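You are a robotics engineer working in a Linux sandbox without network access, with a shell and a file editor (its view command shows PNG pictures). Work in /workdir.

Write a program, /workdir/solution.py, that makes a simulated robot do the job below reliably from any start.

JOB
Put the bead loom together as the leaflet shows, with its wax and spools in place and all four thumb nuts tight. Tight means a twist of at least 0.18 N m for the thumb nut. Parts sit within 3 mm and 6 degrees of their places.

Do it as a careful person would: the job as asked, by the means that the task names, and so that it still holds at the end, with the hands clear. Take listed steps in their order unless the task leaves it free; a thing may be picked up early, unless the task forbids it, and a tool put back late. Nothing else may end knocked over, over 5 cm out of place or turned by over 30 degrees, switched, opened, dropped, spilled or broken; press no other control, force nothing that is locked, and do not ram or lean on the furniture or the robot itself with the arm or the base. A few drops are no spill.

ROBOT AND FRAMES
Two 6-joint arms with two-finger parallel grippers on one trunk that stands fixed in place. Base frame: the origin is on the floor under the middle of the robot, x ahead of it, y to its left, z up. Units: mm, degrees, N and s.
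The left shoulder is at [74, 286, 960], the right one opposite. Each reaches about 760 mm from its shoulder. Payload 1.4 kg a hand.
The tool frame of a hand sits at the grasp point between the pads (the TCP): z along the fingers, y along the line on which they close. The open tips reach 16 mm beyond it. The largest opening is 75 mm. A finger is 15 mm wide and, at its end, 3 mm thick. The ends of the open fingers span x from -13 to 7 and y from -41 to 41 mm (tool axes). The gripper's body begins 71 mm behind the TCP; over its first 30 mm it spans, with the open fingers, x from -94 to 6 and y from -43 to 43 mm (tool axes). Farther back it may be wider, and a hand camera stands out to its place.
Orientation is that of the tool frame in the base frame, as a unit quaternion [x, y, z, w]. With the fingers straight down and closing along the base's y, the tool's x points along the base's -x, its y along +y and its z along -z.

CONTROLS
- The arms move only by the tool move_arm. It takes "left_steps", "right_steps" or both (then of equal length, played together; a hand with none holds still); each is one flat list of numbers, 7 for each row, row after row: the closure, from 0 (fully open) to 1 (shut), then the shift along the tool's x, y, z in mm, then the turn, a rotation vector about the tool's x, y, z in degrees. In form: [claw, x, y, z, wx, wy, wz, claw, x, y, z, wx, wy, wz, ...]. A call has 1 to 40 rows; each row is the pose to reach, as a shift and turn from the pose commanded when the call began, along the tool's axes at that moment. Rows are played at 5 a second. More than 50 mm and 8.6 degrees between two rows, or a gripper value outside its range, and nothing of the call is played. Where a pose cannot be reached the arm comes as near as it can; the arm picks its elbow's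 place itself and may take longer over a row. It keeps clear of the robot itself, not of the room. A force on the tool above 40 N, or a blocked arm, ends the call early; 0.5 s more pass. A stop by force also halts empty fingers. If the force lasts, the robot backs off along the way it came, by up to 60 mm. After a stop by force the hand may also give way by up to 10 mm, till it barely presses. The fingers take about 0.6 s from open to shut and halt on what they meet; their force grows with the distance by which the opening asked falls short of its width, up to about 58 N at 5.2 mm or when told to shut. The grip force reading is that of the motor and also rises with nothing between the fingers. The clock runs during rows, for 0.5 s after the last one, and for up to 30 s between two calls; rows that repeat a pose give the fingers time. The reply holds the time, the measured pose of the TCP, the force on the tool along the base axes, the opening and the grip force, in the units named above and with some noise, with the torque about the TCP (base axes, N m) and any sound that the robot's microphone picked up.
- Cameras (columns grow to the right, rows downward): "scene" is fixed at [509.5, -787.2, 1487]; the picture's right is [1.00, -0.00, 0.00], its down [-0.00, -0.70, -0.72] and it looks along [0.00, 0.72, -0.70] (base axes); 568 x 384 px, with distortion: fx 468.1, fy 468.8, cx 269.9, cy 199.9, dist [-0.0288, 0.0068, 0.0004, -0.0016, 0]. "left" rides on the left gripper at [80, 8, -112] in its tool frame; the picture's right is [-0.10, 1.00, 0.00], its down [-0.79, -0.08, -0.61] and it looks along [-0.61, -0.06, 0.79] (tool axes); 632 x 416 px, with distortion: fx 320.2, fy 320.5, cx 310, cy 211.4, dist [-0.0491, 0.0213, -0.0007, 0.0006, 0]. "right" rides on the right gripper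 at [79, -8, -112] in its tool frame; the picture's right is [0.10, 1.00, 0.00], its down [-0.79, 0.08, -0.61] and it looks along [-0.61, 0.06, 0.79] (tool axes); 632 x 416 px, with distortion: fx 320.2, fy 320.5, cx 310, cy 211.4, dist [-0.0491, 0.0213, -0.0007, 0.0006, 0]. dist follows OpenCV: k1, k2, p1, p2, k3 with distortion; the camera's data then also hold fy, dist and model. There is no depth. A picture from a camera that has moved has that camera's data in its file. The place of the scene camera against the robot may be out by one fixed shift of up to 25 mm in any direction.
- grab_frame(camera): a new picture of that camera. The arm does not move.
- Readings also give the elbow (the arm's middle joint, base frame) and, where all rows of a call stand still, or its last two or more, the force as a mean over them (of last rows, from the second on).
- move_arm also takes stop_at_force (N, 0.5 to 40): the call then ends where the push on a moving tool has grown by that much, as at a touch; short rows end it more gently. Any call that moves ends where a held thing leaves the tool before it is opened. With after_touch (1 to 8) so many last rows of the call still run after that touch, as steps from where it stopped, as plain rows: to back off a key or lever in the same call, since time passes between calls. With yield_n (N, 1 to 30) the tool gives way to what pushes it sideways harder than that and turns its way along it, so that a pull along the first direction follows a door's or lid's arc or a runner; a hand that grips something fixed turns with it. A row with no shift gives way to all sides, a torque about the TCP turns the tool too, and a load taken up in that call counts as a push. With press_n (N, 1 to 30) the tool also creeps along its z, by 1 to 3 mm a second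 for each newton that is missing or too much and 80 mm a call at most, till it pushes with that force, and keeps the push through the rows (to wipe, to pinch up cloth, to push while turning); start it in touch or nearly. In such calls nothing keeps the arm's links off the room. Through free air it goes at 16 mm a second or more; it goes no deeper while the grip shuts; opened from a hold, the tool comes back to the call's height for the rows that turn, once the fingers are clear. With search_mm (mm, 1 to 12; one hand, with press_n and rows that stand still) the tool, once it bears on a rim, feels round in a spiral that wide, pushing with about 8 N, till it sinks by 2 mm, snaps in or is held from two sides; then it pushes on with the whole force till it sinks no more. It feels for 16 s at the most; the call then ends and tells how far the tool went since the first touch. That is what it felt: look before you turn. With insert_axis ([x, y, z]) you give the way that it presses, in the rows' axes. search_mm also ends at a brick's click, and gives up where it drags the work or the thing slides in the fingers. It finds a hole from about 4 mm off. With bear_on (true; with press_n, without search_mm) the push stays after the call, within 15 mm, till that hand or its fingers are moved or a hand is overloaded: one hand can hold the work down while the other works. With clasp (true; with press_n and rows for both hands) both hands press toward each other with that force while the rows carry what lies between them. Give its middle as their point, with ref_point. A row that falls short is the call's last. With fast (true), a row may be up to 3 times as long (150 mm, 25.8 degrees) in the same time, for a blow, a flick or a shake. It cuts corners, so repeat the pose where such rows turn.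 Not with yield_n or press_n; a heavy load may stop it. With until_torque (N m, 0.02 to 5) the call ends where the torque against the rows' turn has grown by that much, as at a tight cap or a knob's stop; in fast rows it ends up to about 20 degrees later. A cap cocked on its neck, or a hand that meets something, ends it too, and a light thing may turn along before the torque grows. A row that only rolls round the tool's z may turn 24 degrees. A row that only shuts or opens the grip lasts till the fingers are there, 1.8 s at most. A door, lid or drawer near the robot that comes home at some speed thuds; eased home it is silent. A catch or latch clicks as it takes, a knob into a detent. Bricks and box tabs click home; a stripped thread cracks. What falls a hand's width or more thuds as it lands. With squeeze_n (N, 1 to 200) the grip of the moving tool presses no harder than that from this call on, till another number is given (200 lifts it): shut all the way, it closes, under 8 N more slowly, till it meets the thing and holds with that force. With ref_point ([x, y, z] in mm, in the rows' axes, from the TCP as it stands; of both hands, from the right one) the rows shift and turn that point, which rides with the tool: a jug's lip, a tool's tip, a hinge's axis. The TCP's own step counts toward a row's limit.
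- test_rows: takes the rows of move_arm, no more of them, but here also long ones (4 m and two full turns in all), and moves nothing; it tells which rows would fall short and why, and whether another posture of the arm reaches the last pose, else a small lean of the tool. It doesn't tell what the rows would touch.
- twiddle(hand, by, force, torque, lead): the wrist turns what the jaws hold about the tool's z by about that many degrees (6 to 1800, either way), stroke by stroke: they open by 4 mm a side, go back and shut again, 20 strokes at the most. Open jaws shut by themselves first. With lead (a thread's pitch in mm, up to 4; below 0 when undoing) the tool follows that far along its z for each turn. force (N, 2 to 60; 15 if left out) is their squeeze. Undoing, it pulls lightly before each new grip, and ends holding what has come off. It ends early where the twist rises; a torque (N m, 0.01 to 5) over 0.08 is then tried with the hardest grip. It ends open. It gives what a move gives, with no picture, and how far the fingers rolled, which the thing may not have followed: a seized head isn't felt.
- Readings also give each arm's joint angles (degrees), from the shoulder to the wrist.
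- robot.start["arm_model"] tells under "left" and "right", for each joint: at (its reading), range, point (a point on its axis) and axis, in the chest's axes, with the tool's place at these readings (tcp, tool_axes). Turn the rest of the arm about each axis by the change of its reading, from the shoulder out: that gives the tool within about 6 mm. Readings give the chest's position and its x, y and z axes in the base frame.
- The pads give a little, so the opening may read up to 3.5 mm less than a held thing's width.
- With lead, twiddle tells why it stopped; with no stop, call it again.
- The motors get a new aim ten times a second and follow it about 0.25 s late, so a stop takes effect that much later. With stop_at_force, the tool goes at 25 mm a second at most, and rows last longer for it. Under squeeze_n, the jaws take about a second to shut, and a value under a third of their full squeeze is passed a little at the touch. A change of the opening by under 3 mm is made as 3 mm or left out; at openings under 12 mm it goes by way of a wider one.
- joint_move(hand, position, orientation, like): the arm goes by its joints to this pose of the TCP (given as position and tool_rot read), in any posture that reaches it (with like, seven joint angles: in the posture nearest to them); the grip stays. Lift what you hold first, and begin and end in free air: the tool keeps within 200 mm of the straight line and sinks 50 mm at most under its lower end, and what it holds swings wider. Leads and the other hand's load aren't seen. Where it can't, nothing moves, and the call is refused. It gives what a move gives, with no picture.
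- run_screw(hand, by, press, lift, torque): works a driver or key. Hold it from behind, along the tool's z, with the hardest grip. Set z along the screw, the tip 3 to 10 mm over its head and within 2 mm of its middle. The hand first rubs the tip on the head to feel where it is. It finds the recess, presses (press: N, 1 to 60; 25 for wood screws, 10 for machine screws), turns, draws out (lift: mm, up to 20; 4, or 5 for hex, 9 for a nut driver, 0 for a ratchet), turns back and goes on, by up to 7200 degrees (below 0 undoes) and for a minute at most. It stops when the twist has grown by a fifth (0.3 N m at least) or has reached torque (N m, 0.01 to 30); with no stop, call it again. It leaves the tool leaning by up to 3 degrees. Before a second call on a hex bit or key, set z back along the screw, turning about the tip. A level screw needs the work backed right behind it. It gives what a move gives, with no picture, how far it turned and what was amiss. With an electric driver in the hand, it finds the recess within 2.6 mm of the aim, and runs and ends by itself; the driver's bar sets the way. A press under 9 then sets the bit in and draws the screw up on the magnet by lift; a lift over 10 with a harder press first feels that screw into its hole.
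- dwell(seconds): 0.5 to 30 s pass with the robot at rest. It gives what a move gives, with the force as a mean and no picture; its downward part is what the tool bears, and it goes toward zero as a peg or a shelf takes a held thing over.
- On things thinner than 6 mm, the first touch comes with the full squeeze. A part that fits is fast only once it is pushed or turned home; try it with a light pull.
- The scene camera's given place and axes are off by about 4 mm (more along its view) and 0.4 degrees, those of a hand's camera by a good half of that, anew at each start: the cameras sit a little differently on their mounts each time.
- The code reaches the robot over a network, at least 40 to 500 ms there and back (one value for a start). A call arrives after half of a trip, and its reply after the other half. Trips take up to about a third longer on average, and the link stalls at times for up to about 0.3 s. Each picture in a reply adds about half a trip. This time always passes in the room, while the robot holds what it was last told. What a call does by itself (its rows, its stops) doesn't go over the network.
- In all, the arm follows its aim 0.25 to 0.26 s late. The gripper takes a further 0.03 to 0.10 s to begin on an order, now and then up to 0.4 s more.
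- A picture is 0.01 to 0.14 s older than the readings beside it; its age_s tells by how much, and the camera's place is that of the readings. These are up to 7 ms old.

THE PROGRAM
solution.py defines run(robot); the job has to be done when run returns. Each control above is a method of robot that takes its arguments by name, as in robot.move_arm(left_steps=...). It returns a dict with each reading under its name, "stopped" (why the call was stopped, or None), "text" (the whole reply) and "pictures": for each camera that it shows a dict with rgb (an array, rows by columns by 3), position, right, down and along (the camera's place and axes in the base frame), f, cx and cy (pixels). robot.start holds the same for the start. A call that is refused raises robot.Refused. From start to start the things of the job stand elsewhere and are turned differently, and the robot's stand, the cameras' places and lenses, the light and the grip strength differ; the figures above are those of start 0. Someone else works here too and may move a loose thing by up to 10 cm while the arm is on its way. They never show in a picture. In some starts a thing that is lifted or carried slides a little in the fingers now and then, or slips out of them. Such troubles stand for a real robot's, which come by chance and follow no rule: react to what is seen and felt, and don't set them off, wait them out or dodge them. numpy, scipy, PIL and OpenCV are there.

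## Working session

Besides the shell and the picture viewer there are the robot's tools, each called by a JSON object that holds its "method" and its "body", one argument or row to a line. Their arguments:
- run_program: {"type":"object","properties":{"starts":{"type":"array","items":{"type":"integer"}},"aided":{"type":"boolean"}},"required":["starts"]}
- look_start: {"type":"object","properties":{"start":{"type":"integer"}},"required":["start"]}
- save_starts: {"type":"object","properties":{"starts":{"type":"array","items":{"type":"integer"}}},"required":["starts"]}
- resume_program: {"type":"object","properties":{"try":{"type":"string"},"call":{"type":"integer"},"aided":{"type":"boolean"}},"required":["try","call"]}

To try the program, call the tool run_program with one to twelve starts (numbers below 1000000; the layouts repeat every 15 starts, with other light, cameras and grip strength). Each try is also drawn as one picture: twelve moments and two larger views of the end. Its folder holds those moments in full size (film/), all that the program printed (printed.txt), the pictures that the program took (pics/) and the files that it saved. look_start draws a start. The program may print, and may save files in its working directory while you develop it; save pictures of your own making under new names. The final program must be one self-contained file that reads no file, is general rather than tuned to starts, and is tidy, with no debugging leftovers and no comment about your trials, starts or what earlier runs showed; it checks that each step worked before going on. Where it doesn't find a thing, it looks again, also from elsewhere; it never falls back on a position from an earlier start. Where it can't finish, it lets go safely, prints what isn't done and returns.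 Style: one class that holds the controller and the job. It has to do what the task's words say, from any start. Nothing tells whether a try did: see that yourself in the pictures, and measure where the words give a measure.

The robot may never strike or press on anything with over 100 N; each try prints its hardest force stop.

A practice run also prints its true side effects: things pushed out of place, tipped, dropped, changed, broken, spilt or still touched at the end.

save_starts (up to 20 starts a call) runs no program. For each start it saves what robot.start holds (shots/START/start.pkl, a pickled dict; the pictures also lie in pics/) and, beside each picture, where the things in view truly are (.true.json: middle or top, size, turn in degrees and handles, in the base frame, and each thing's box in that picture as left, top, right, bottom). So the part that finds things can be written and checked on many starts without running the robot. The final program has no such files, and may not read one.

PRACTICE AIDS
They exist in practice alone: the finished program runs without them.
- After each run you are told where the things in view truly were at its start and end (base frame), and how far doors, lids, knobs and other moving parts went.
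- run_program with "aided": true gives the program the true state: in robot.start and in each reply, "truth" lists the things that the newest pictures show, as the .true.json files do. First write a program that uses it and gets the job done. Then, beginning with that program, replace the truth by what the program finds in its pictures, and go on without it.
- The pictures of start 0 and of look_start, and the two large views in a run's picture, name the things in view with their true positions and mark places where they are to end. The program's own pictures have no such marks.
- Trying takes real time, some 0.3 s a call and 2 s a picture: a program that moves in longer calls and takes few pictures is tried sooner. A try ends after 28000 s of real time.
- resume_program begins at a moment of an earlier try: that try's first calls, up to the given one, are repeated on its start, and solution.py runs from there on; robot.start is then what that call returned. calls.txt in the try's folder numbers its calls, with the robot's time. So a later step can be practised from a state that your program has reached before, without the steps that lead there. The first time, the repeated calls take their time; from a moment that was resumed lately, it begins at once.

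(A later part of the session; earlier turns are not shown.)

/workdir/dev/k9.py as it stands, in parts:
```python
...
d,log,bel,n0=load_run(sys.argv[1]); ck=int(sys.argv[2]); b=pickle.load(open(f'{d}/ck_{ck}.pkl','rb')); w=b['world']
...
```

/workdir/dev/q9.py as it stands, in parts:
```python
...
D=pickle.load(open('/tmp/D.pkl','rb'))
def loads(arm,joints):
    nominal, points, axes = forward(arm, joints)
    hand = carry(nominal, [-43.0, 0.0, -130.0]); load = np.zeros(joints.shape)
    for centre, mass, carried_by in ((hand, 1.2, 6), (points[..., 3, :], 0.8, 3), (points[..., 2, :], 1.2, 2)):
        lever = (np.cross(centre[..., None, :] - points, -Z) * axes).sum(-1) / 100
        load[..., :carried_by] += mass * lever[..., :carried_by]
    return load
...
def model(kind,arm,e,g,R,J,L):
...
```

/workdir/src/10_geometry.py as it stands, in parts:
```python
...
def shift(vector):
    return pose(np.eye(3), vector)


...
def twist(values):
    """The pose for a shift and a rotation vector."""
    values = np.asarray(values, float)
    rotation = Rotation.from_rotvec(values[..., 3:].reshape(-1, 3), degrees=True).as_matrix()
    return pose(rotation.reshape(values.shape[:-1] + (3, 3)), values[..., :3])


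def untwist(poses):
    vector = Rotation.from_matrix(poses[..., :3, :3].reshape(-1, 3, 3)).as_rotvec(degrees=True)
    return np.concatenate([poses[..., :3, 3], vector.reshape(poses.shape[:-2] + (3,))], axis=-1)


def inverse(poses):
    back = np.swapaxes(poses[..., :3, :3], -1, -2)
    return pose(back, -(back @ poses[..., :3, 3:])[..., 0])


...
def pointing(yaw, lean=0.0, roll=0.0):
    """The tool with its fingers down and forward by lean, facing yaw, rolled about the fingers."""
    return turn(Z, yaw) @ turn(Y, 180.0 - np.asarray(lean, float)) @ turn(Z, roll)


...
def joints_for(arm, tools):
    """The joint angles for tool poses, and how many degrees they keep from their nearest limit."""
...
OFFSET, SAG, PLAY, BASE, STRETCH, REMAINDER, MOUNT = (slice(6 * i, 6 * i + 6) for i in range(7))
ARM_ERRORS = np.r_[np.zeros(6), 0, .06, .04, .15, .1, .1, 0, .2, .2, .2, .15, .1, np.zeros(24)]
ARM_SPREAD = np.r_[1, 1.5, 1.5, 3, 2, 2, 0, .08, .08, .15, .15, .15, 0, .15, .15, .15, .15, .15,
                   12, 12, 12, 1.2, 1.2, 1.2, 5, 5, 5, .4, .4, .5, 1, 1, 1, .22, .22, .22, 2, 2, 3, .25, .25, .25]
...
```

```bash
cd /workdir && cat src/30_matching.py; cat dev/trace.py dev/wrap.py dev/full.py dev/noturn.py dev/resume.py dev/build.sh dev/brief.sh dev/ed.py
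```

```text
def colour_logs(view):
    """For each pixel: how warm, how green and how bright it is, as logarithms."""
    logs = np.log(view.image + 8)
    return logs[..., 0] - logs[..., 2], logs[..., 1] - (logs[..., 0] + logs[..., 2]) / 2, logs.mean(axis=2)


def rays_to_height(view, camera, pixels, height):
    """Where the rays through the pixels meet a level plane."""
    matrix = np.array([[view.focal[0], 0, view.centre[0]], [0, view.focal[1], view.centre[1]], [0, 0, 1]])
    flat = cv2.undistortPoints(np.asarray(pixels, float).reshape(-1, 1, 2), matrix, view.distortion).reshape(-1, 2)
    rays = np.c_[flat, np.ones(len(flat))] @ camera[:3, :3].T
    return camera[:3, 3] + rays * ((height - camera[2, 3]) / np.minimum(rays[:, 2], -1e-3))[:, None]


def table_tint(view, camera):
    """The colour of the table top, which is the coolest large surface in front of the robot."""
    ground = np.array([[x, y, TABLE] for x in range(200, 700, 8) for y in range(-400, 400, 8)])
    pixels = project(view, carry(inverse(camera), ground))
    columns, rows = np.round(pixels[in_sight(view, pixels)]).astype(int).T
    colours = np.stack(colour_logs(view), axis=-1)[rows, columns]
    colours = colours[colours[:, 2] > np.median(colours[:, 2]) - 0.6]
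    return np.median(colours[np.abs(colours[:, 0] - np.percentile(colours[:, 0], 15)) < 0.07], axis=0)


def sort_colours(view, tint):
    """Gives the view a map (0 to 1) for each colour that matters, judged against the table's."""
    def ramp(values, zero, one):
        return np.clip((values - zero) / (one - zero), 0, 1).astype(np.float32)

    warm, green, bright = (logs - usual for logs, usual in zip(colour_logs(view), tint))
    hue, coloured = green / np.maximum(warm, 0.3), ramp(warm, 0.38, 0.52)
    glare, dimmest = ramp(view.image[..., 0], 238, 250), view.image.min(axis=2)
    white = np.maximum(ramp(np.log(dimmest + 8) - tint[2], 0.1, 0.22) * ramp(warm, 0.08, 0.14), ramp(dimmest, 232, 244))
    view.colours = dict(
        table=ramp(np.abs(warm + 0.03), 0.22, 0.14) * ramp(np.abs(green), 0.07, 0.04) * ramp(bright, -1.3, -1.0) * (1 - glare),
        red=coloured * ramp(hue, -0.1, -0.2), brown=coloured * ramp(hue, -0.22, -0.14) * ramp(hue, 0.04, 0.015),
        pale=np.maximum(coloured * ramp(hue, 0.24, 0.18), glare * ramp(warm, 0.25, 0.35)) * ramp(hue, 0.01, 0.04),
        yellow=coloured * ramp(hue, 0.1, 0.16), white=white * ramp(green, 0.08, 0.04))
    blank = cv2.morphologyEx((view.colours["white"] > 0.5).astype(np.uint8), cv2.MORPH_CLOSE, np.ones((5, 5), np.uint8))
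    view.colours["print"] = np.zeros_like(white)
    for outline in cv2.findContours(blank, cv2.RETR_EXTERNAL, cv2.CHAIN_APPROX_SIMPLE)[0]:
        cv2.fillConvexPoly(view.colours["print"], cv2.convexHull(outline), 1.0)


def own_colour(view, model):
    return np.minimum(sum(view.colours[name] for name in model.colours.split()), 1.0)


def colour_fit(view, model, placed):
    """For poses in the camera's frame: the shares of the part that are in sight and show its colour,
    and the shares round it that are in sight, show another colour and show the table."""
    def look_up(points, *maps):
        pixels = project(view, carry(placed, points))
        seen = in_sight(view, pixels, 1)
        columns, rows = np.moveaxis(np.where(seen[..., None], np.round(pixels), 0).astype(int), -1, 0)
        return np.stack([seen] + [seen * values[rows, columns] for values in maps])

    own, table = own_colour(view, model), view.colours["table"]
    inside = look_up(model.inside, own, table).mean(axis=-1)
    around = np.maximum(*(look_up(points, 1 - own, table) for points in model.around)).mean(axis=-1)
    score = 1.3 * inside[1] - 0.3 * inside[0] - 0.7 * inside[2] + 1.5 * around[1] + 0.5 * around[2] - around[0]
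    return Record(score=score / 2, seen=np.minimum(inside[0], around[0]), own=inside[1] / (inside[0] + 1e-6),
                  bare=inside[2] / (inside[0] + 1e-6), other=around[1] / (around[0] + 1e-6),
                  table=around[2] / (around[0] + 1e-6))


def coarse_search(placed, spread, score):
    """The change of a pose, within its spread (6 x 6), that scores best; the score also takes the round (0 to 5)."""
    draws = np.random.default_rng(0)
    values, vectors = np.linalg.eigh(spread)
    scale = vectors * np.sqrt(np.maximum(values, 0))
    middle, scatter = np.zeros(6), 1.5 * np.eye(6)
    for number, count in enumerate((1200, 400, 300, 300, 300, 200)):
        samples = middle + draws.standard_normal((count, 6)) @ scatter.T
        best = samples[np.argsort(0.004 * (samples ** 2).sum(axis=1) - score(placed @ twist(samples @ scale.T), number))[:16]]
        middle = best[:6].mean(axis=0)
        scatter = np.linalg.cholesky(np.cov(best.T) + 0.15 * scatter @ scatter.T)
    return scale @ middle


def edge_fit(view, poses, points, normals, reach):
    """For poses in the camera's frame, how well edge points with these normals lie on the picture's edges."""
    layers = np.round(np.arctan2(normals[:, 1], normals[:, 0]) * 6 / np.pi).astype(int) % 6
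    pixels = project(view, carry(poses, points))
    seen = in_sight(view, pixels, 1)
    columns, rows = np.moveaxis(np.where(seen[..., None], np.round(pixels), 0).astype(int), -1, 0)
    return np.where(seen, edge_maps(view, reach)[layers, rows, columns], 0.3).mean(axis=-1)


def edge_search(view, placed, points, normals, spread):
    """The change of a pose that lays its edge points best on the picture's edges."""
    reaches = (20 if spread[0, 0] > 16 else 12, 12, 5, 5, 2, 2)
    return coarse_search(placed, spread, lambda poses, number: edge_fit(view, poses, points, normals, reaches[number]))


def pixel_change(view, placed, points):
    """How the points' pixels (n x 2) follow a change of the pose (n x 2 x 6)."""
    pixels = project(view, carry(placed @ twist(0.01 * np.eye(7, 6, -1)), points))
    return np.moveaxis(pixels[1:] - pixels[0], 0, -1) / 0.01


def match(view, model, placed, spread, others, search=None):
    """Fits a model to the picture, starting from a pose in the camera's frame and its spread (6 x 6).

    Others are the solids that may hide it: (model, pose, whether it goes along with a correction).
    Where the spread is wide, a search by "colours" or by "edges" comes first.
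    Returns the pose, the share of edges found, and the curvature and slope of the fit.
    """
    shown = visible_edges(view, model, placed, [], 12.0)[0]
    change = pixel_change(view, placed, shown if len(shown) else model.corners)
    doubt, offset = np.sqrt(np.einsum("nai,ij,naj->", change, spread, change) / (2 * len(change))), np.zeros(6)
    if doubt > 4 and search == "colours":
        offset, doubt = coarse_search(placed, spread, lambda poses, _: colour_fit(view, model, poses).score), 3.0
    elif doubt > 3 and search == "edges":
        points, _, normals = visible_edges(view, model, placed, [(model, placed)], 5.0)
        if len(points):
            offset, doubt = edge_search(view, placed, points, normals, spread), 2.5
    stiffness = np.linalg.inv(spread)
    for blur in np.geomspace(np.clip(doubt, 1.5, 5.0), 1.0, 3):
        guess = placed @ twist(offset)
        solids = [(other, guess @ inverse(placed) @ at if along else at) for other, at, along in others]
        points, pixels, normals = visible_edges(view, model, guess, [(model, guess)] + solids)
        if len(points) < 10:
            return None
        rates = np.einsum("na,nai->ni", normals, pixel_change(view, guess, points))
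        coarseness = np.maximum(1.0, 0.35 * view.focal[0] / carry(guess, points)[:, 2])
        steps, strengths = find_steps(view, pixels, normals, np.ceil(2.5 * max(blur, coarseness.max())))
        worth, step = 1.2 / np.sqrt(len(points)) / (0.5 * coarseness) ** 2, np.zeros(6)
        for share in np.geomspace(1, 0.6, 5):
            width = share * np.maximum(blur, coarseness)[:, None]
            weights = strengths * np.exp(-0.5 * ((steps - (rates @ step)[:, None]) / width) ** 2)
            weights /= weights.sum(axis=1, keepdims=True) + 0.15
            curvature = rates.T @ (rates * (worth * weights.sum(axis=1))[:, None])
            slope = rates.T @ (worth * (weights * steps).sum(axis=1))
            step = np.linalg.solve(curvature + stiffness, slope - stiffness @ offset)
        offset = untwist(twist(offset) @ twist(step))
    return Record(pose=placed @ twist(offset), support=weights.sum(axis=1).mean(), count=len(points),
                  curvature=curvature, slope=slope - curvature @ step)


def likely_places(view, camera, kind, model, taken):
    """Poses on the table where the picture's colours, outside the taken pixels, suggest such a part."""
    _, width, _, top = model.body
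    middle = model.inside.mean(axis=0)
    rows, columns = 2 * np.array(np.nonzero(((own_colour(view, model) > 0.6) & ~taken & ~view.blocked)[::2, ::2]))
    if not len(rows):
        return []
    places = rays_to_height(view, camera, np.c_[columns, rows], TABLE + RESTING_HEIGHT.get(kind, 0.0) + middle[2])
    bare = cv2.erode(view.colours["table"], np.ones((3, 3))) > 0.8
    to_table = cv2.distanceTransform((~bare).astype(np.uint8), cv2.DIST_L2, 3)[rows, columns]
    to_table *= np.linalg.norm(places - camera[:3, 3], axis=1) / view.focal[0]
    places = places[(places[:, 0] > 60) & (np.linalg.norm(places[:, :2], axis=1) < 1100) & (to_table < 2 * width + top)]
    places = places[np.unique(np.round(places[:, :2] / (2.5 + width / 6)), axis=0, return_index=True)[1]]
    if not len(places):
        return []
    yaws = np.zeros(1) if model.round else np.arange(-180, 0, 5.0 if kind == "side" else 10.0)
    places = places[::1 + len(places) * len(yaws) // 60000]
    poses = (shift(places)[:, None] @ turn(Z, yaws) @ shift(-middle)).reshape(-1, 4, 4)
    scores = np.concatenate([colour_fit(view, model, inverse(camera) @ some).score
                             for some in np.array_split(poses, 1 + len(poses) // 4000)])
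    found = []
    while len(found) < 7 and scores.max() > 0.3:
        found.append(poses[np.argmax(scores)])
        offsets = carry(inverse(found[-1]), carry(poses, middle)) - middle
        scores[(np.abs(offsets[:, :2]) < np.array(model.body[:2]) + 10).all(axis=1)] = 0
    return found


import functools, os
SHOW=dict(take=0,bring=0,release=0,lower=1,tighten=0,recover=0,set_aside=0,search=None,survey=0,glance=None)
def _sup(b): return ' '.join(f'{p.kind[:3]}{p.fit.support*100:.0f}{"" if p.seen else "!"}' for p in b.world.parts if p.fit and p.known)
def _truth(b,part):
    P=where(b.world,part)[:3,3]; T=b.robot.things(part.kind)
    return min(T,key=lambda t:np.linalg.norm(np.array(t[0][:2])-P[:2])) if T else None
def _n(b): return len(b.robot.log)-1+getattr(b,'n0',0)
def _rel(b,m):
    T=inverse(where(b.world,m.parent)@m.place)@where(b.world,m.part); k=m.part.kind
    return f'{T[:3,3].round(1)} a{departure(k,T)[2]:.1f}'
_last={}
def TRACE(*a):
    if a[0]=='load': _last['load']=a[1:]
    elif a[0]=='align' and a[2]>max(a[1]+.08,.42): print('        align %.2f -> %.2f'%a[1:3],a[3].round(1),a[4])
class Traced(LoomBuilder):
    skip_turning=False; stop_after=None
    def say(s,*a): print(f'[{_n(s)} {s.robot.clock:.0f}s]',*a,flush=True)
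    def checkpoint(s,name):
        pickle.dump({k:v for k,v in vars(s).items() if k not in('robot','reply')}|{'n0':_n(s)},open(f'ck_{_n(s)}.pkl','wb')); s.say('CHECKPOINT',name)
    def survey(s):
        if hasattr(s,'n0'): return
        super().survey(); s.say('SURVEY',[(p.kind,*where(s.world,p)[:2,3].round().astype(int).tolist()) for p in s.world.parts if p.known],'unknown',[p.kind for p in s.world.parts if not p.known])
    def advance(s,kind):
        if s.stop_after and STEPS.index(kind)>STEPS.index(s.stop_after): return False
        if free_seats(s.world,kind) or kind=='nut': s.checkpoint(kind)
        return super().advance(kind)
    def look(s,camera,kinds=(),picture=None):
        v=super().look(camera,kinds,picture)
        if not hasattr(s.robot,'beliefs'): s.robot.beliefs={}
        s.robot.beliefs[len(s.robot.log)-1]=(camera,camera_pose(s.world,camera),[(p.kind,where(s.world,p),p.seen,p.fit.support if p.fit else None) for p in s.world.parts if p.known])
        return v
    def take(s,m):
        y=m.take[:3,1]
        s.say(f'TAKE {m.part.kind} {m.hand} cost {m.cost:.1f} lean {tilt(m.grip):.0f} grip {m.grip[:3,3].round()} askew {"" if m.part.model.round else np.degrees(np.arcsin(y[[0,2]])).round()} at {where(s.world,m.part)[:3,3].round()} -> {"seat" if m.parent else "SPOT"} {m.place[:2,3].round()} true',_truth(s,m.part))
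        super().take(m); s.say('  taken, width',s.world.opening[m.hand],_truth(s,m.part))
    def drag(s,m):
        s.say(f'DRAG {m.hand} cost {m.cost:.1f} lean {tilt(m.take):.0f} at {where(s.world,m.part)[:3,3].round()} -> {m.place[:2,3].round()} joints',joints_for(s.world.arms[m.hand],where(s.world,m.part)@m.take)[0].round(),'true',_truth(s,m.part))
        super().drag(m); s.say('  dragged to',where(s.world,m.part)[:3,3].round(),heading(where(s.world,m.part)).round(),_truth(s,m.part))
    def reach(s,hand,goal,*a):
        n=_n(s); super().reach(hand,goal,*a)
        s.say('  reached in',_n(s)-n,_sup(s),'err',(where(s.world,hand)[:3,3]-goal[:3,3]).round(1),'elbow %.0f'%joints_for(s.world.arms[hand],s.world.read[hand])[0][2])
    def watch_load(s,m):
        super().watch_load(m); p=m.part
        s.say('    load',' '.join(f'{b:.2f}/{c}'+'*'*(a==_last['load'][1]) for a,b,c in _last['load'][0]) if p.fit else None,'' if p.seen else 'UNSEEN','in hand',untwist(m.grip@p.base@twist(s.world.mean[p.slot])).round(1) if hasattr(m,'grip') else '','rel',_rel(s,m),'bed',f'{s.world.bed.fit.support:.2f}' if s.world.bed.fit else None,_truth(s,p))
    def settle(s,hand,goal):
        n=_n(s); super().settle(hand,goal)
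        if _n(s)-n>1: s.say('      settled in',_n(s)-n,'F',s.reply[hand+'_contact_force'])
    def slide(s,hand,goal,step=12.0,shake=0.0):
        super().slide(hand,goal,step,shake)
        m=getattr(s,'lowering',None)
        if m: s.say('      down shake',shake,_rel(s,m),'F',s.reply[hand+'_contact_force'],_truth(s,m.part))
    def lower(s,m,e):
        s.lowering=m
        try: r=super().lower(m,e)
        finally: s.lowering=None
        if not r: s.say('  LOWER FAILED')
        return r
    def release(s,m):
        try: super().release(m)
        finally: s.say('  released',_sup(s),_truth(s,m.part),'bed',s.robot.things('bed'))
    def tighten(s,nut):
        s.say('TIGHTEN',_truth(s,nut)); s.turning=nut; y0=_truth(s,nut)
        try:
            super().tighten(nut)
            if s.skip_turning:
                w=s.world; nut.base=nut.base@shift(5*Z); w.bed.model=SHAPES['bed']
                for p in w.fitted: w.bed.model=joined(w.bed.model,p.model,p.base)
        finally:
            s.turning=0; s.look('scene'); y1=_truth(s,nut)
            s.say('  tightened',nut.turned,y1,'PAST SEAT',wrap(y0[1]-y1[1]) if y0 else None,'bed',s.robot.things('bed'))
    def stroke(s,hand,nut,tools,squeeze,last):
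        nut.strokes=getattr(nut,'strokes',0)+1
        if s.skip_turning and nut.strokes>2: nut.turned=2300; return True
        return super().stroke(hand,nut,tools,squeeze,last)
    def play(s,hand,aims,openings=None,**o):
        r=super().play(hand,aims,openings,**o)
        if getattr(s,'turning',0) and s.openings[hand]==0 and 'squeeze_n' not in o: s.say(f'    stroke {hand} rows {len(aims)} {"run" if o else "LAST"} free {r} T',s.reply[hand+'_wrist_torque'],'F',s.reply[hand+'_contact_force'],'w',s.world.opening[hand],'z %.1f'%where(s.world,s.turning)[2,3],s.turning.turned,_truth(s,s.turning),s.robot.things('bed'))
        return r
def start_traced(robot,checkpoint=None,**flags):
    if checkpoint:
        b=Traced.__new__(Traced); vars(b).update(pickle.load(open(checkpoint,'rb'))); b.robot=robot; b.reply=robot.start; print('RESUMED',b.n0)
        w=b.world
        if not hasattr(w,'fitted'):
            w.fitted=[]
            for p in w.parts: p.turned=0.0
        for p in w.parts+w.fitted: p.model=SHAPES[p.kind]
        w.parts+=w.fitted; w.fitted=[]
        for p in list(w.parts):
            if p.parent is w.bed: fit_in(w,p,p.base)
    else: b=Traced(robot)
    vars(b).update(flags); return b


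import pickle, time, traceback
np.set_printoptions(linewidth=200, suppress=True, precision=2)
KIND={'loom bed':'bed','thread wax':'wax','warp spool':'spool','loom side':'side','warp roller':'roller','comb bar':'comb','thumb nut':'nut','roller rest':'rest','leaflet':'leaflet'}
class Spy:
    def __init__(s, robot):
        s.robot=robot; s.start=robot.start; s.Refused=robot.Refused; s.log=[('start',{},robot.start)]; s.truth=robot.start.get('truth'); s.clock=0
    def __getattr__(s, name):
        f=getattr(s.robot,name)
        def call(**k):
            r=f(**k); s.log.append((name,k,r)); s.truth=r.get('truth') or s.truth; s.clock=r.get('clock',s.clock)
            n=note(r)
            if name!='grab_frame' and (n or r.get('stopped')): print(f'      [{len(s.log)-1}] {name}',r.get('stopped'),n)
            return r
        return call
    def things(s,kind): return [(t['centre'],t['yaw'],t['tilt']) for t in s.truth or [] if KIND.get(t['name'])==kind]
def note(r):
    return [l for l in r['text'].split('\n') if l.strip() and not l.startswith(('left_','right_','chest','clock')) and 'joints allow' not in l]
def run(robot):
    spy=Spy(robot); spy.beliefs={}; T0=time.time()
    try: main(spy)
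    except Exception: traceback.print_exc(file=__import__('sys').stdout)
    finally:
        for name,k,r in spy.log[1:]:
            for p in (r.get('pictures') or {}).values(): p['rgb']=cv2.imencode('.png',np.asarray(p['rgb']))[1]
        pickle.dump((spy.log,vars(spy).get('beliefs')),open('log.pkl','wb'))
        print('real time %.0f cpu %.0f'%(time.time()-T0,time.process_time()))
def main(robot): start_traced(robot).build()
def main(robot): start_traced(robot,skip_turning=True).build()
def main(robot): start_traced(robot,'/workdir/runs/021_start0/ck_221.pkl',skip_turning=True).build()
#!/bin/bash
# build.sh probe.py : sources + spy + probe -> solution.py
cd /workdir; cat src/*.py dev/wrap.py "$@" > solution.py; python3 -m py_compile solution.py && echo built
#!/bin/bash
# brief.sh RUN : the main lines of a trace
grep -E "TAKE|DRAG|dragged|released|Setback|Giving|FAILED|SURVEY|tightened|move_arm|While|Not done|assembled|real time|UNSEEN|Error|line " /workdir/runs/$1/printed.txt | cut -c1-${2:-190}
def sub(f,a,b):
    f='/workdir/'+f; s=open(f).read(); assert s.count(a)==1,(f,a,s.count(a)); open(f,'w').write(s.replace(a,b))
def between(f,a,b,new):
    f='/workdir/'+f; s=open(f).read(); i=s.index(a); j=s.index(b,i+1); open(f,'w').write(s[:i]+new+s[j:])
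G,S,M,F,P,O,T='src/10_geometry.py','src/20_shapes.py','src/30_matching.py','src/40_filter.py','src/50_planning.py','src/60_motion.py','dev/trace.py'
```

```bash
cd /workdir && cat dev/k9.py dev/lib.py dev/show.py dev/p3.py; cat > /tmp/q10.py <<'EOF'
import sys; sys.path.insert(0,'/workdir/dev')
src=open('/workdir/dev/q9.py').read().split("for key in [")[0]; exec(src)
for key in D:
    arm,mount,home,I,R,C=D[key]; J=joints_for(arm,R)[0]
    keep=[0]
    for i in range(1,len(J)):
        if np.abs(J[keep]-J[i]).max(1).min()>2: keep.append(i)
    I,R,C,J=I[keep],R[keep],C[keep],J[keep]; L=loads(arm,J)
    S=np.maximum(ARM_SPREAD.copy(),1e-3); S[18:21]=30; g=[np.log(1.6),0]
    def res(x):
        e=ARM_ERRORS+x[:42]*S
        return untwist(inverse(model('scale',arm,e,g,R,J,L))@C@inverse(mount@twist(e[MOUNT])))
    f=lambda x: np.r_[(res(x)/[1,1,1,.25,.25,.25]).ravel(),x[:42]]
    o=least_squares(f,np.zeros(42),loss='soft_l1',f_scale=3,max_nfev=40); r=res(o.x); e=ARM_ERRORS+o.x[:42]*S; st=J[:,2]<50
    s=1 if key[1]=='left' else -1
    H=np.array([shift([x,s*y,983])@pointing(0) for x,y in ((310,255),(325,225),(300,286),(300,200))]); HJ=joints_for(arm,H)[0]
    err=(model('scale',arm,e,g,H,HJ,loads(arm,HJ))-H)[:,:3,3]
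    print(key,len(J),'rms',r[~st].std(0).round(1),'stretched',st.sum(),np.sqrt((r[st]**2).mean(0)).round(1),'\n   off',e[OFFSET].round(1),'sag',e[SAG].round(2),'play',e[PLAY].round(2),'base',e[BASE].round(1),'\n   home',err.round(1).tolist(),flush=True)
EOF
cd dev && python3 q8.py 015_start5,019_start5 020_start0,021_start0,022_start0 023_start4 023_start14 011_start13,010_start13 2>&1 | tail -30; python3 /tmp/q10.py
```

```text
"""replay looks of a run from a checkpoint (no grips)"""
from show import *
import lib
d,log,bel,n0=load_run(sys.argv[1]); ck=int(sys.argv[2]); b=pickle.load(open(f'{d}/ck_{ck}.pkl','rb')); w=b['world']
def TRACE(*a):
    if a[0]=='align': print('        align %.2f -> %.2f'%a[1:3],a[3].round(1),a[4])
lib.TRACE=TRACE
ims=[]
for i in range(ck+1,int(sys.argv[3])+1):
    n,k,r=log[i-n0]
    if n!='grab_frame': note_readings(w,r); continue
    t=time.time(); v=prepare(w,picture(log,i-n0),k['camera']); follow_parts(w,v)
    print(i,[(p.kind,round(p.fit.support,2),p.fit.count,p.seen,p.misses,round(colour_fit(v,p.model,p.fit.pose).seen,2),round(colour_fit(v,p.model,p.fit.pose).own,2)) for p in w.parts if p.fit],'%.1fs'%(time.time()-t))
    v.rgb=v.rgb.copy(); v.rgb[v.blocked,2]=160; ims.append(overlay(w,v,1.4))
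sheet(ims[-4:],2)
import glob,pickle,json,sys,time
exec(compile(''.join(open(f).read() for f in sorted(glob.glob('/workdir/src/*.py'))),'/workdir/solution.py','exec'))
np.set_printoptions(linewidth=200,suppress=True,precision=2)
KIND={'loom bed':'bed','thread wax':'wax','warp spool':'spool','loom side':'side','warp roller':'roller','comb bar':'comb','thumb nut':'nut','roller rest':'rest','leaflet':'leaflet'}
def true_pose(t):
    k=KIND[t['name']]; x,y,z=t['centre']
    return standing(x,y,t['yaw']+(90 if k in('comb','roller','rest') else 0), z-0.4 if k=='roller' else TABLE)
def layout(s):
    T={}
    for c in ['scene','left','right']:
        for t in json.load(open(f'/workdir/shots/{s}/pics/000_{c}.true.json'))['things']:
            T[(t['name'],tuple(t['centre']))]=t
    return [t for k,t in sorted(T.items())]
def start_of(s): return pickle.load(open(f'/workdir/shots/{s}/start.pkl','rb'))
def overlay(world,view,k=2):
    im=cv2.resize(view.rgb[:,:,::-1],None,fx=k,fy=k,interpolation=cv2.INTER_CUBIC)
    back=inverse(camera_pose(world,view.camera)); S=[(p.model,back@where(world,p)) for p in world.parts if p.known]
    for p in world.parts:
        if not p.known: continue
        _,px,_=visible_edges(view,p.model,back@where(world,p),S)
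        for u in px: cv2.circle(im,tuple(np.round(((u+.5)*k-.5)*16).astype(int)),14,(0,255,0) if p.seen else (255,0,255),-1,cv2.LINE_AA,4)
        if len(px): cv2.putText(im,p.kind+(' %.2f'%p.fit.support if p.fit else ''),tuple((px.min(0)*k).astype(int)),0,.45,(0,0,0),1,cv2.LINE_AA)
    return im
def sheet(ims,cols,sc=1,name='/workdir/v/a.png'):
    ims=[cv2.resize(i,None,fx=sc,fy=sc,interpolation=cv2.INTER_AREA) for i in ims]
    H=max(i.shape[0] for i in ims);W=max(i.shape[1] for i in ims)
    ims=[cv2.copyMakeBorder(i,0,H-i.shape[0],0,W-i.shape[1],0) for i in ims]
    while len(ims)%cols: ims.append(ims[0]*0)
    cv2.imwrite(name,np.vstack([np.hstack(ims[i:i+cols]) for i in range(0,len(ims),cols)]))
def compare(world,truth):
    """errors of known parts against the truth, after aligning on all matched parts"""
    T=[(KIND[t['name']],true_pose(t),t) for t in truth if t['name'] in KIND]; pairs=[]; extra=[]
    for p in world.parts:
        if not p.known: continue
        P=where(world,p)
        if p.kind=='leaflet': continue
        c=[(np.linalg.norm(B[:2,3]-P[:2,3]),i) for i,(k,B,t) in enumerate(T) if k==p.kind]
        if c and min(c)[0]<45: pairs.append((p,P,T[min(c)[1]][1],min(c)[1]))
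        else: extra.append((p.kind,P[:2,3].round()))
    a=np.array([complex(*P[:2,3]) for _,P,_,_ in pairs]); b=np.array([complex(*B[:2,3]) for _,_,B,_ in pairs])
    if len(a)>1:
        r=np.sum((b-b.mean())*np.conj(a-a.mean())); r/=abs(r); e=np.abs((a-a.mean())*r+b.mean()-b)
    else: e=np.zeros(len(a))
    miss=[k for i,(k,B,t) in enumerate(T) if i not in [q[3] for q in pairs] and k!='leaflet']
    return ' '.join(f'{p.kind}:{x:.1f}' for (p,*_),x in zip(pairs,e))+f' | missing {miss} extra {extra}'
"""show.py run call[,call..] [scale] [crop x0,y0,x1,y1] : pictures with the beliefs after each look"""
from lib import *
import os
def load_run(run):
    d=[x for x in sorted(glob.glob('/workdir/runs/*')) if os.path.basename(x).startswith(run)][0]
    log,bel=pickle.load(open(d+'/log.pkl','rb'))
    first=open(d+'/printed.txt').read()
    import re
    m=re.search(r'RESUMED (\d+)',first); n0=int(m.group(1)) if m else 0
    return d,log,bel,n0
def picture(log,i,cam=None):
    name,k,r=log[i]; p=dict(r['pictures'][cam or k['camera']])
    if np.asarray(p['rgb']).ndim<3: p['rgb']=cv2.imdecode(p['rgb'],1)
    return p
def drawn(log,bel,i,k=2,draw=True):
    cam,C,parts=bel[i]; view=read_picture(picture(log,i,cam))
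    im=cv2.resize(view.rgb[:,:,::-1],None,fx=k,fy=k,interpolation=cv2.INTER_CUBIC); back=inverse(C); S=[(SHAPES[p[0]],back@p[1]) for p in parts]
    for kind,P,seen,sup in parts if draw else []:
        _,px,_=visible_edges(view,SHAPES[kind],back@P,S,5.0)
        for u in px: cv2.circle(im,tuple(np.round(((u+.5)*k-.5)*16).astype(int)),18,(0,255,0) if seen else (255,0,255),-1,cv2.LINE_AA,4)
        if len(px): cv2.putText(im,kind+(' %.2f'%sup if sup else ''),tuple(np.maximum(px.min(0)*k,12).astype(int)),0,.5,(0,0,0),1,cv2.LINE_AA)
    return im
if __name__=='__main__':
    d,log,bel,n0=load_run(sys.argv[1]); ims=[]
    k=float(sys.argv[3]) if len(sys.argv)>3 else 1.4
    for c in sys.argv[2].split(','):
        raw=c.endswith('r'); c=int(c.rstrip('r')); i=min(bel,key=lambda j:abs(j-(c-n0)+.1)); im=drawn(log,bel,i,k,not raw)
        if len(sys.argv)>4: x0,y0,x1,y1=[int(k*int(v)) for v in sys.argv[4].split(',')]; im=im[y0:y1,x0:x1].copy()
        cv2.putText(im,str(i+n0),(5,im.shape[0]-8),0,.7,(0,255,255),2); ims.append(im)
    sheet(ims,2 if len(ims)<=4 else 3)
from lib import *
def scene(s,seed=None):
    st=start_of(s); w=new_world(st); T=layout(s)
    free={k:[p for p in w.parts if p.kind==k] for k in COUNTS}
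    for t in T:
        k=KIND.get(t['name'])
        if k and k!='leaflet' and free[k]: set_part(w,free[k].pop(0),None,true_pose(t),np.zeros(6))
    lf=[t for t in T if t['name']=='leaflet']
    if lf: set_part(w,w.leaflet,None,standing(*lf[0]['centre'][:2],lf[0]['yaw'])@shift([0,-67,0]),np.zeros(6))
    else:
        import os
        f=f'/workdir/v/leaflet_{s%15}.pkl'
        if not os.path.exists(f):
            w2=new_world(st)
            for c in ('scene',*HANDS):
                v=prepare(w2,st['pictures'][c],c); follow_parts(w2,v); discover(w2,v,['leaflet','bed'])
            pickle.dump(where(w2,w2.leaflet) if w2.leaflet.known else None,open(f,'wb'))
        L=pickle.load(open(f,'rb'))
        if L is not None: set_part(w,w.leaflet,None,L,np.zeros(6))
    w.bare[:]=(GROUND[...,0]>200)&(GROUND[...,0]<750)&(np.abs(GROUND[...,1]-where(w,w.bed)[1,3])<450)
    if seed is not None:
        r=np.random.default_rng(seed)
        for h in HANDS:
            w.mean[SLOTS[h]][OFFSET]+=r.normal(0,1,6)*[.3,.5,.7,2,1.5,2]
            w.mean[SLOTS[h]][BASE][:3]+=r.normal(0,4,3)
    return w
def simulate(s,seed=None):
    w=scene(s,seed); t0=time.time(); print('== layout',s,'leaflet',w.leaflet.known,where(w,w.leaflet)[:2,3].round())
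    for kind in ENTRY:
        out=[]
        for _ in range(8):
            if not free_seats(w,kind): break
            m=plan_move(w,kind); p=m.part
            if not np.isfinite(m.cost):
                out.append(f'STUCK {where(w,p)[:2,3].round()} take {[round(m.takes[h].costs.min(),1) for h in HANDS]} put {[round(m.puts[h].costs.min(),1) for h in HANDS]}'); m.parent=w.bed; m.place=free_seats(w,kind)[0]
            elif m.grip is None: out.append(f'DRAG {m.hand} c{m.cost:.1f} l{tilt(m.take):.0f} {where(w,p)[:2,3].round()}->{m.place[:2,3].round()} j{joints_for(w.arms[m.hand],where(w,p)@m.take)[0].round()}')
            else:
                y=m.take[:3,1]
                out.append(f'{m.hand[0]} c{m.cost:.1f} l{tilt(m.grip):.0f} o{m.grip[0,3]:.0f} e{joints_for(w.arms[m.hand],where(w,p)@m.take)[0][2]:.0f}'+(f' k{np.degrees(np.arcsin(y[2])):.0f} y{np.degrees(np.arcsin(y[0])):.0f}' if kind in('side','comb') else '')+('' if m.parent else f' SPOT{m.place[:2,3].round()}'))
            if m.parent is None: set_part(w,p,None,m.place,np.zeros(6)); continue
            if kind=='nut':
                fit_in(w,p,m.place); seat=m.place@shift(-NUT_TRAVEL*Z)
                st=strokes_for(w,height_maps(w,p),where(w,w.bed)@seat); out[-1]+=f' [{st.hand} {len(st.tools)*4} l{tilt(st.tools[0]) if st.hand else 0:.0f}]'
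                p.turned=1; fit_in(w,p,seat)
            else: fit_in(w,p,m.place)
        print('  ',kind,' | '.join(out),flush=True)
if __name__=='__main__':
    for s in map(int,sys.argv[1:]) if len(sys.argv)>1 else range(15): simulate(s)
===== 015_start5,019_start5 left offset [-0.  -0.2 -0.8  1.3  0.9  0.5] base [ 1.3 -0.7 -3.7 -0.2 -0.7  0. ] n 10 
   error at start [273.  -3. 984.] [ 0.6  3.5 -2.3] at bed [ 1.   5.5 -6.3] at (450,0,800) [-0.4  4.5 -3.7]
===== 015_start5,019_start5 right offset [ 0.1  0.8  0.4  2.  -0.3 -2.9] base [11.2  0.  -0.3 -0.  -1.5  0.1] n 298 
   error at start [ 247. -355.  983.] [0.5 1.5 0.8] at bed [ 0.2 -5.6  0.5] at (450,0,800) [ 1.9 -8.6 -1.5]
===== 020_start0,021_start0,022_start0 left offset [ 0.  -0.4  0.6 -2.1 -1.2  2.6] base [-2.1  5.7 -0.6  0.  -0.8 -0. ] n 53 
   error at start [267.  64. 983.] [-2.  -2.3 -2.4] at bed [ 0.8 -1.5 -2.6] at (450,0,800) [ 0.6 -1.5 -2.6]
===== 020_start0,021_start0,022_start0 right offset [-0.1  0.4 -0.4  0.2  0.   0.2] base [-0.6  1.1 -0.8 -0.  -0.9 -0.1] n 49 
   error at start [ 325. -224.  983.] [-1.1  0.3  0.7] at bed [-0.  -1.6 -1.7] at (450,0,800) [-0.  -1.9 -2.2]
===== 023_start4 left offset [-0.1 -0.5 -0.2 -0.4 -1.  -0.4] base [-1.9  0.6 -3.8  0.2 -0.5  0.2] n 33 
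   error at start [294. 157. 984.] [-1.6 -1.4 -2.2] at bed [-0.6  0.1 -3.7] at (450,0,800) [-0.6  0.4 -3.9]
===== 023_start4 right offset [-0.1  0.5  0.6  5.1  0.1 -3.2] base [24.2  4.3  2.3 -0.  -0.9 -0.2] n 48 
   error at start [ 258. -465.  978.] [ 1.3 14.6  2.8] at bed [  4.6 -18.1   1.8] at (450,0,800) [  5.  -16.4   1.6]
===== 023_start14 left offset [-0.2  1.6 -0.6  0.6 -0.7  3. ] base [ 2.   1.1 -0.1  0.  -1.4  0.3] n 36 
   error at start [280. 435. 981.] [ 0.1 -1.7 -1. ] at bed [ 0.6  2.9 -3. ] at (450,0,800) [ 1.   3.8 -4.2]
===== 023_start14 right offset [ 0.   0.7  0.1 -1.7 -0.3  1. ] base [-4.5 -2.7 -0.5 -0.1 -1.6  0.1] n 35 
   error at start [ 289. -167. 1031.] [-1.4  2.6 -1.2] at bed [-0.3 -0.5 -4.2] at (450,0,800) [-0.5  0.  -4.1]
Traceback (most recent call last):
  File "/workdir/dev/q8.py", line 27, in <module>
    W,data=dataset(runs.split(',')); st=load_run(runs.split(',')[0])[1][0][2]; w0=new_world(st)
           ~~~~~~~^^^^^^^^^^^^^^^^^
  File "/workdir/dev/q8.py", line 7, in dataset
    d,log,bel,n0=load_run(run)
                 ~~~~~~~~^^^^^
  File "/workdir/dev/show.py", line 6, in load_run
    log,bel=pickle.load(open(d+'/log.pkl','rb'))
    ^^^^^^^
ValueError: too many values to unpack (expected 2)
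('023_start4', 'left') 35 rms [0.6 0.6 0.2 0.1 0.1 0.1] stretched 3 [0.5 0.6 0.3 0.2 0.1 0.1] 
   off [-0.1 -0.4 -0.3 -0.3 -1.  -0.4] sag [0.   0.04 0.01 0.21 0.13 0.1 ] play [0.   0.2  0.2  0.18 0.28 0.1 ] base [-2.3  0.9 -3.   0.2 -0.4  0.1] 
   home [[-1.2, -0.9, -1.1], [-1.3, -0.9, -1.1], [-1.0, -0.8, -1.1], [-1.5, -1.1, -1.2]]
('023_start4', 'right') 49 rms [0.7 0.8 0.4 0.2 0.1 0.1] stretched 11 [1.  0.9 1.4 0.3 0.5 0.2] 
   off [-1.3  0.6 -0.2  5.7  0.1 -3.2] sag [-0.    0.02  0.06  0.23  0.11  0.1 ] play [0.   0.21 0.2  0.24 0.2  0.1 ] base [25.   3.4 -2.2  0.  -1.   1. ] 
   home [[-0.2, -3.8, 1.9], [0.3, -6.1, 1.7], [-0.6, -1.0, 2.0], [1.2, -8.5, 1.5]]
('023_start14', 'left') 38 rms [0.8 0.7 0.4 0.1 0.2 0.1] stretched 7 [0.7 1.  0.8 0.1 0.2 0.2] 
   off [-0.2  1.3 -0.4  0.4 -0.8  3.1] sag [-0.    0.02  0.04  0.12  0.12  0.1 ] play [0.   0.21 0.2  0.08 0.22 0.1 ] base [ 2.8  1.4  1.3  0.  -1.4  0.2] 
   home [[0.3, -1.2, 1.2], [0.4, -0.9, 0.9], [0.3, -1.4, 1.3], [0.4, -0.9, 0.9]]
('023_start14', 'right') 42 rms [0.5 0.6 0.5 0.1 0.1 0.1] stretched 9 [0.5 0.8 0.5 0.1 0.1 0. ] 
   off [ 0.   0.6  0.3 -1.8 -0.2  1. ] sag [-0.    0.04 -0.01  0.12  0.13  0.1 ] play [-0.    0.21  0.2   0.14  0.28  0.1 ] base [-3.8 -2.8 -0.1 -0.1 -1.5  0.2] 
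   home [[0.3, 0.4, -0.9], [0.0, 0.9, -1.1], [0.5, -0.2, -0.8], [-0.3, 1.4, -1.3]]
('020,021,022', 'left') 58 rms [0.8 1.  0.6 0.1 0.1 0.1] stretched 7 [0.5 1.6 0.6 0.1 0.1 0.1] 
   off [-0.2  0.   0.3 -2.  -1.2  2.5] sag [-0.    0.02  0.02  0.17  0.11  0.1 ] play [0.   0.2  0.2  0.22 0.15 0.1 ] base [-3.3  5.6  0.5  0.  -0.8 -0.1] 
   home [[1.1, -0.4, -1.2], [0.8, -0.8, -1.1], [1.5, 0.2, -1.3], [0.3, -1.2, -1.2]]
('020,021,022', 'right') 89 rms [0.7 0.9 0.5 0.1 0.1 0.1] stretched 28 [0.7 1.2 0.6 0.1 0.1 0.1] 
   off [-0.1  0.3 -0.2  0.1  0.1  0.3] sag [-0.    0.03  0.    0.13  0.09  0.1 ] play [0.   0.2  0.2  0.24 0.13 0.1 ] base [-0.   0.7 -0.4  0.  -0.8  0. ] 
   home [[-1.0, 0.4, 0.8], [-0.9, 0.4, 0.7], [-1.0, 0.4, 0.9], [-0.8, 0.4, 0.6]]
('015,019', 'left') 7 rms [0.3 0.2 0.5 0.1 0.  0. ] stretched 0 [nan nan nan nan nan nan] 
   off [-0.  -0.2 -0.8  1.3  0.9  0.5] sag [-0.    0.07  0.03  0.15  0.12  0.1 ] play [0.   0.2  0.19 0.2  0.21 0.1 ] base [ 1.  -0.7 -3.5 -0.1 -0.7  0. ] 
   home [[-2.3, 2.3, 0.6], [-2.1, 2.5, 0.5], [-2.7, 2.0, 0.7], [-1.7, 2.7, 0.4]]
('015,019', 'right') 185 rms [0.9 0.8 0.7 0.1 0.1 0.2] stretched 19 [0.9 1.2 1.  0.1 0.1 0.2] 
   off [ 0.9  0.8  0.4  2.  -0.4 -3. ] sag [ 0.    0.03 -0.05  0.2   0.13  0.1 ] play [0.   0.21 0.2  0.13 0.32 0.1 ] base [10.7  0.9 -0.4 -0.1 -1.4 -0.9] 
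   home [[-0.2, -1.8, 1.5], [-0.2, -2.7, 1.3], [-0.2, -0.8, 1.6], [0.0, -3.6, 1.1]]<string>:26: RuntimeWarning: divide by zero encountered in divide
/tmp/q10.py:18: RuntimeWarning: Mean of empty slice.
  print(key,len(J),'rms',r[~st].std(0).round(1),'stretched',st.sum(),np.sqrt((r[st]**2).mean(0)).round(1),'\n   off',e[OFFSET].round(1),'sag',e[SAG].round(2),'play',e[PLAY].round(2),'base',e[BASE].round(1),'\n   home',err.round(1).tolist(),flush=True)
numpy/_core/_methods.py:136: RuntimeWarning: invalid value encountered in divide
  ret = um.true_divide(
```

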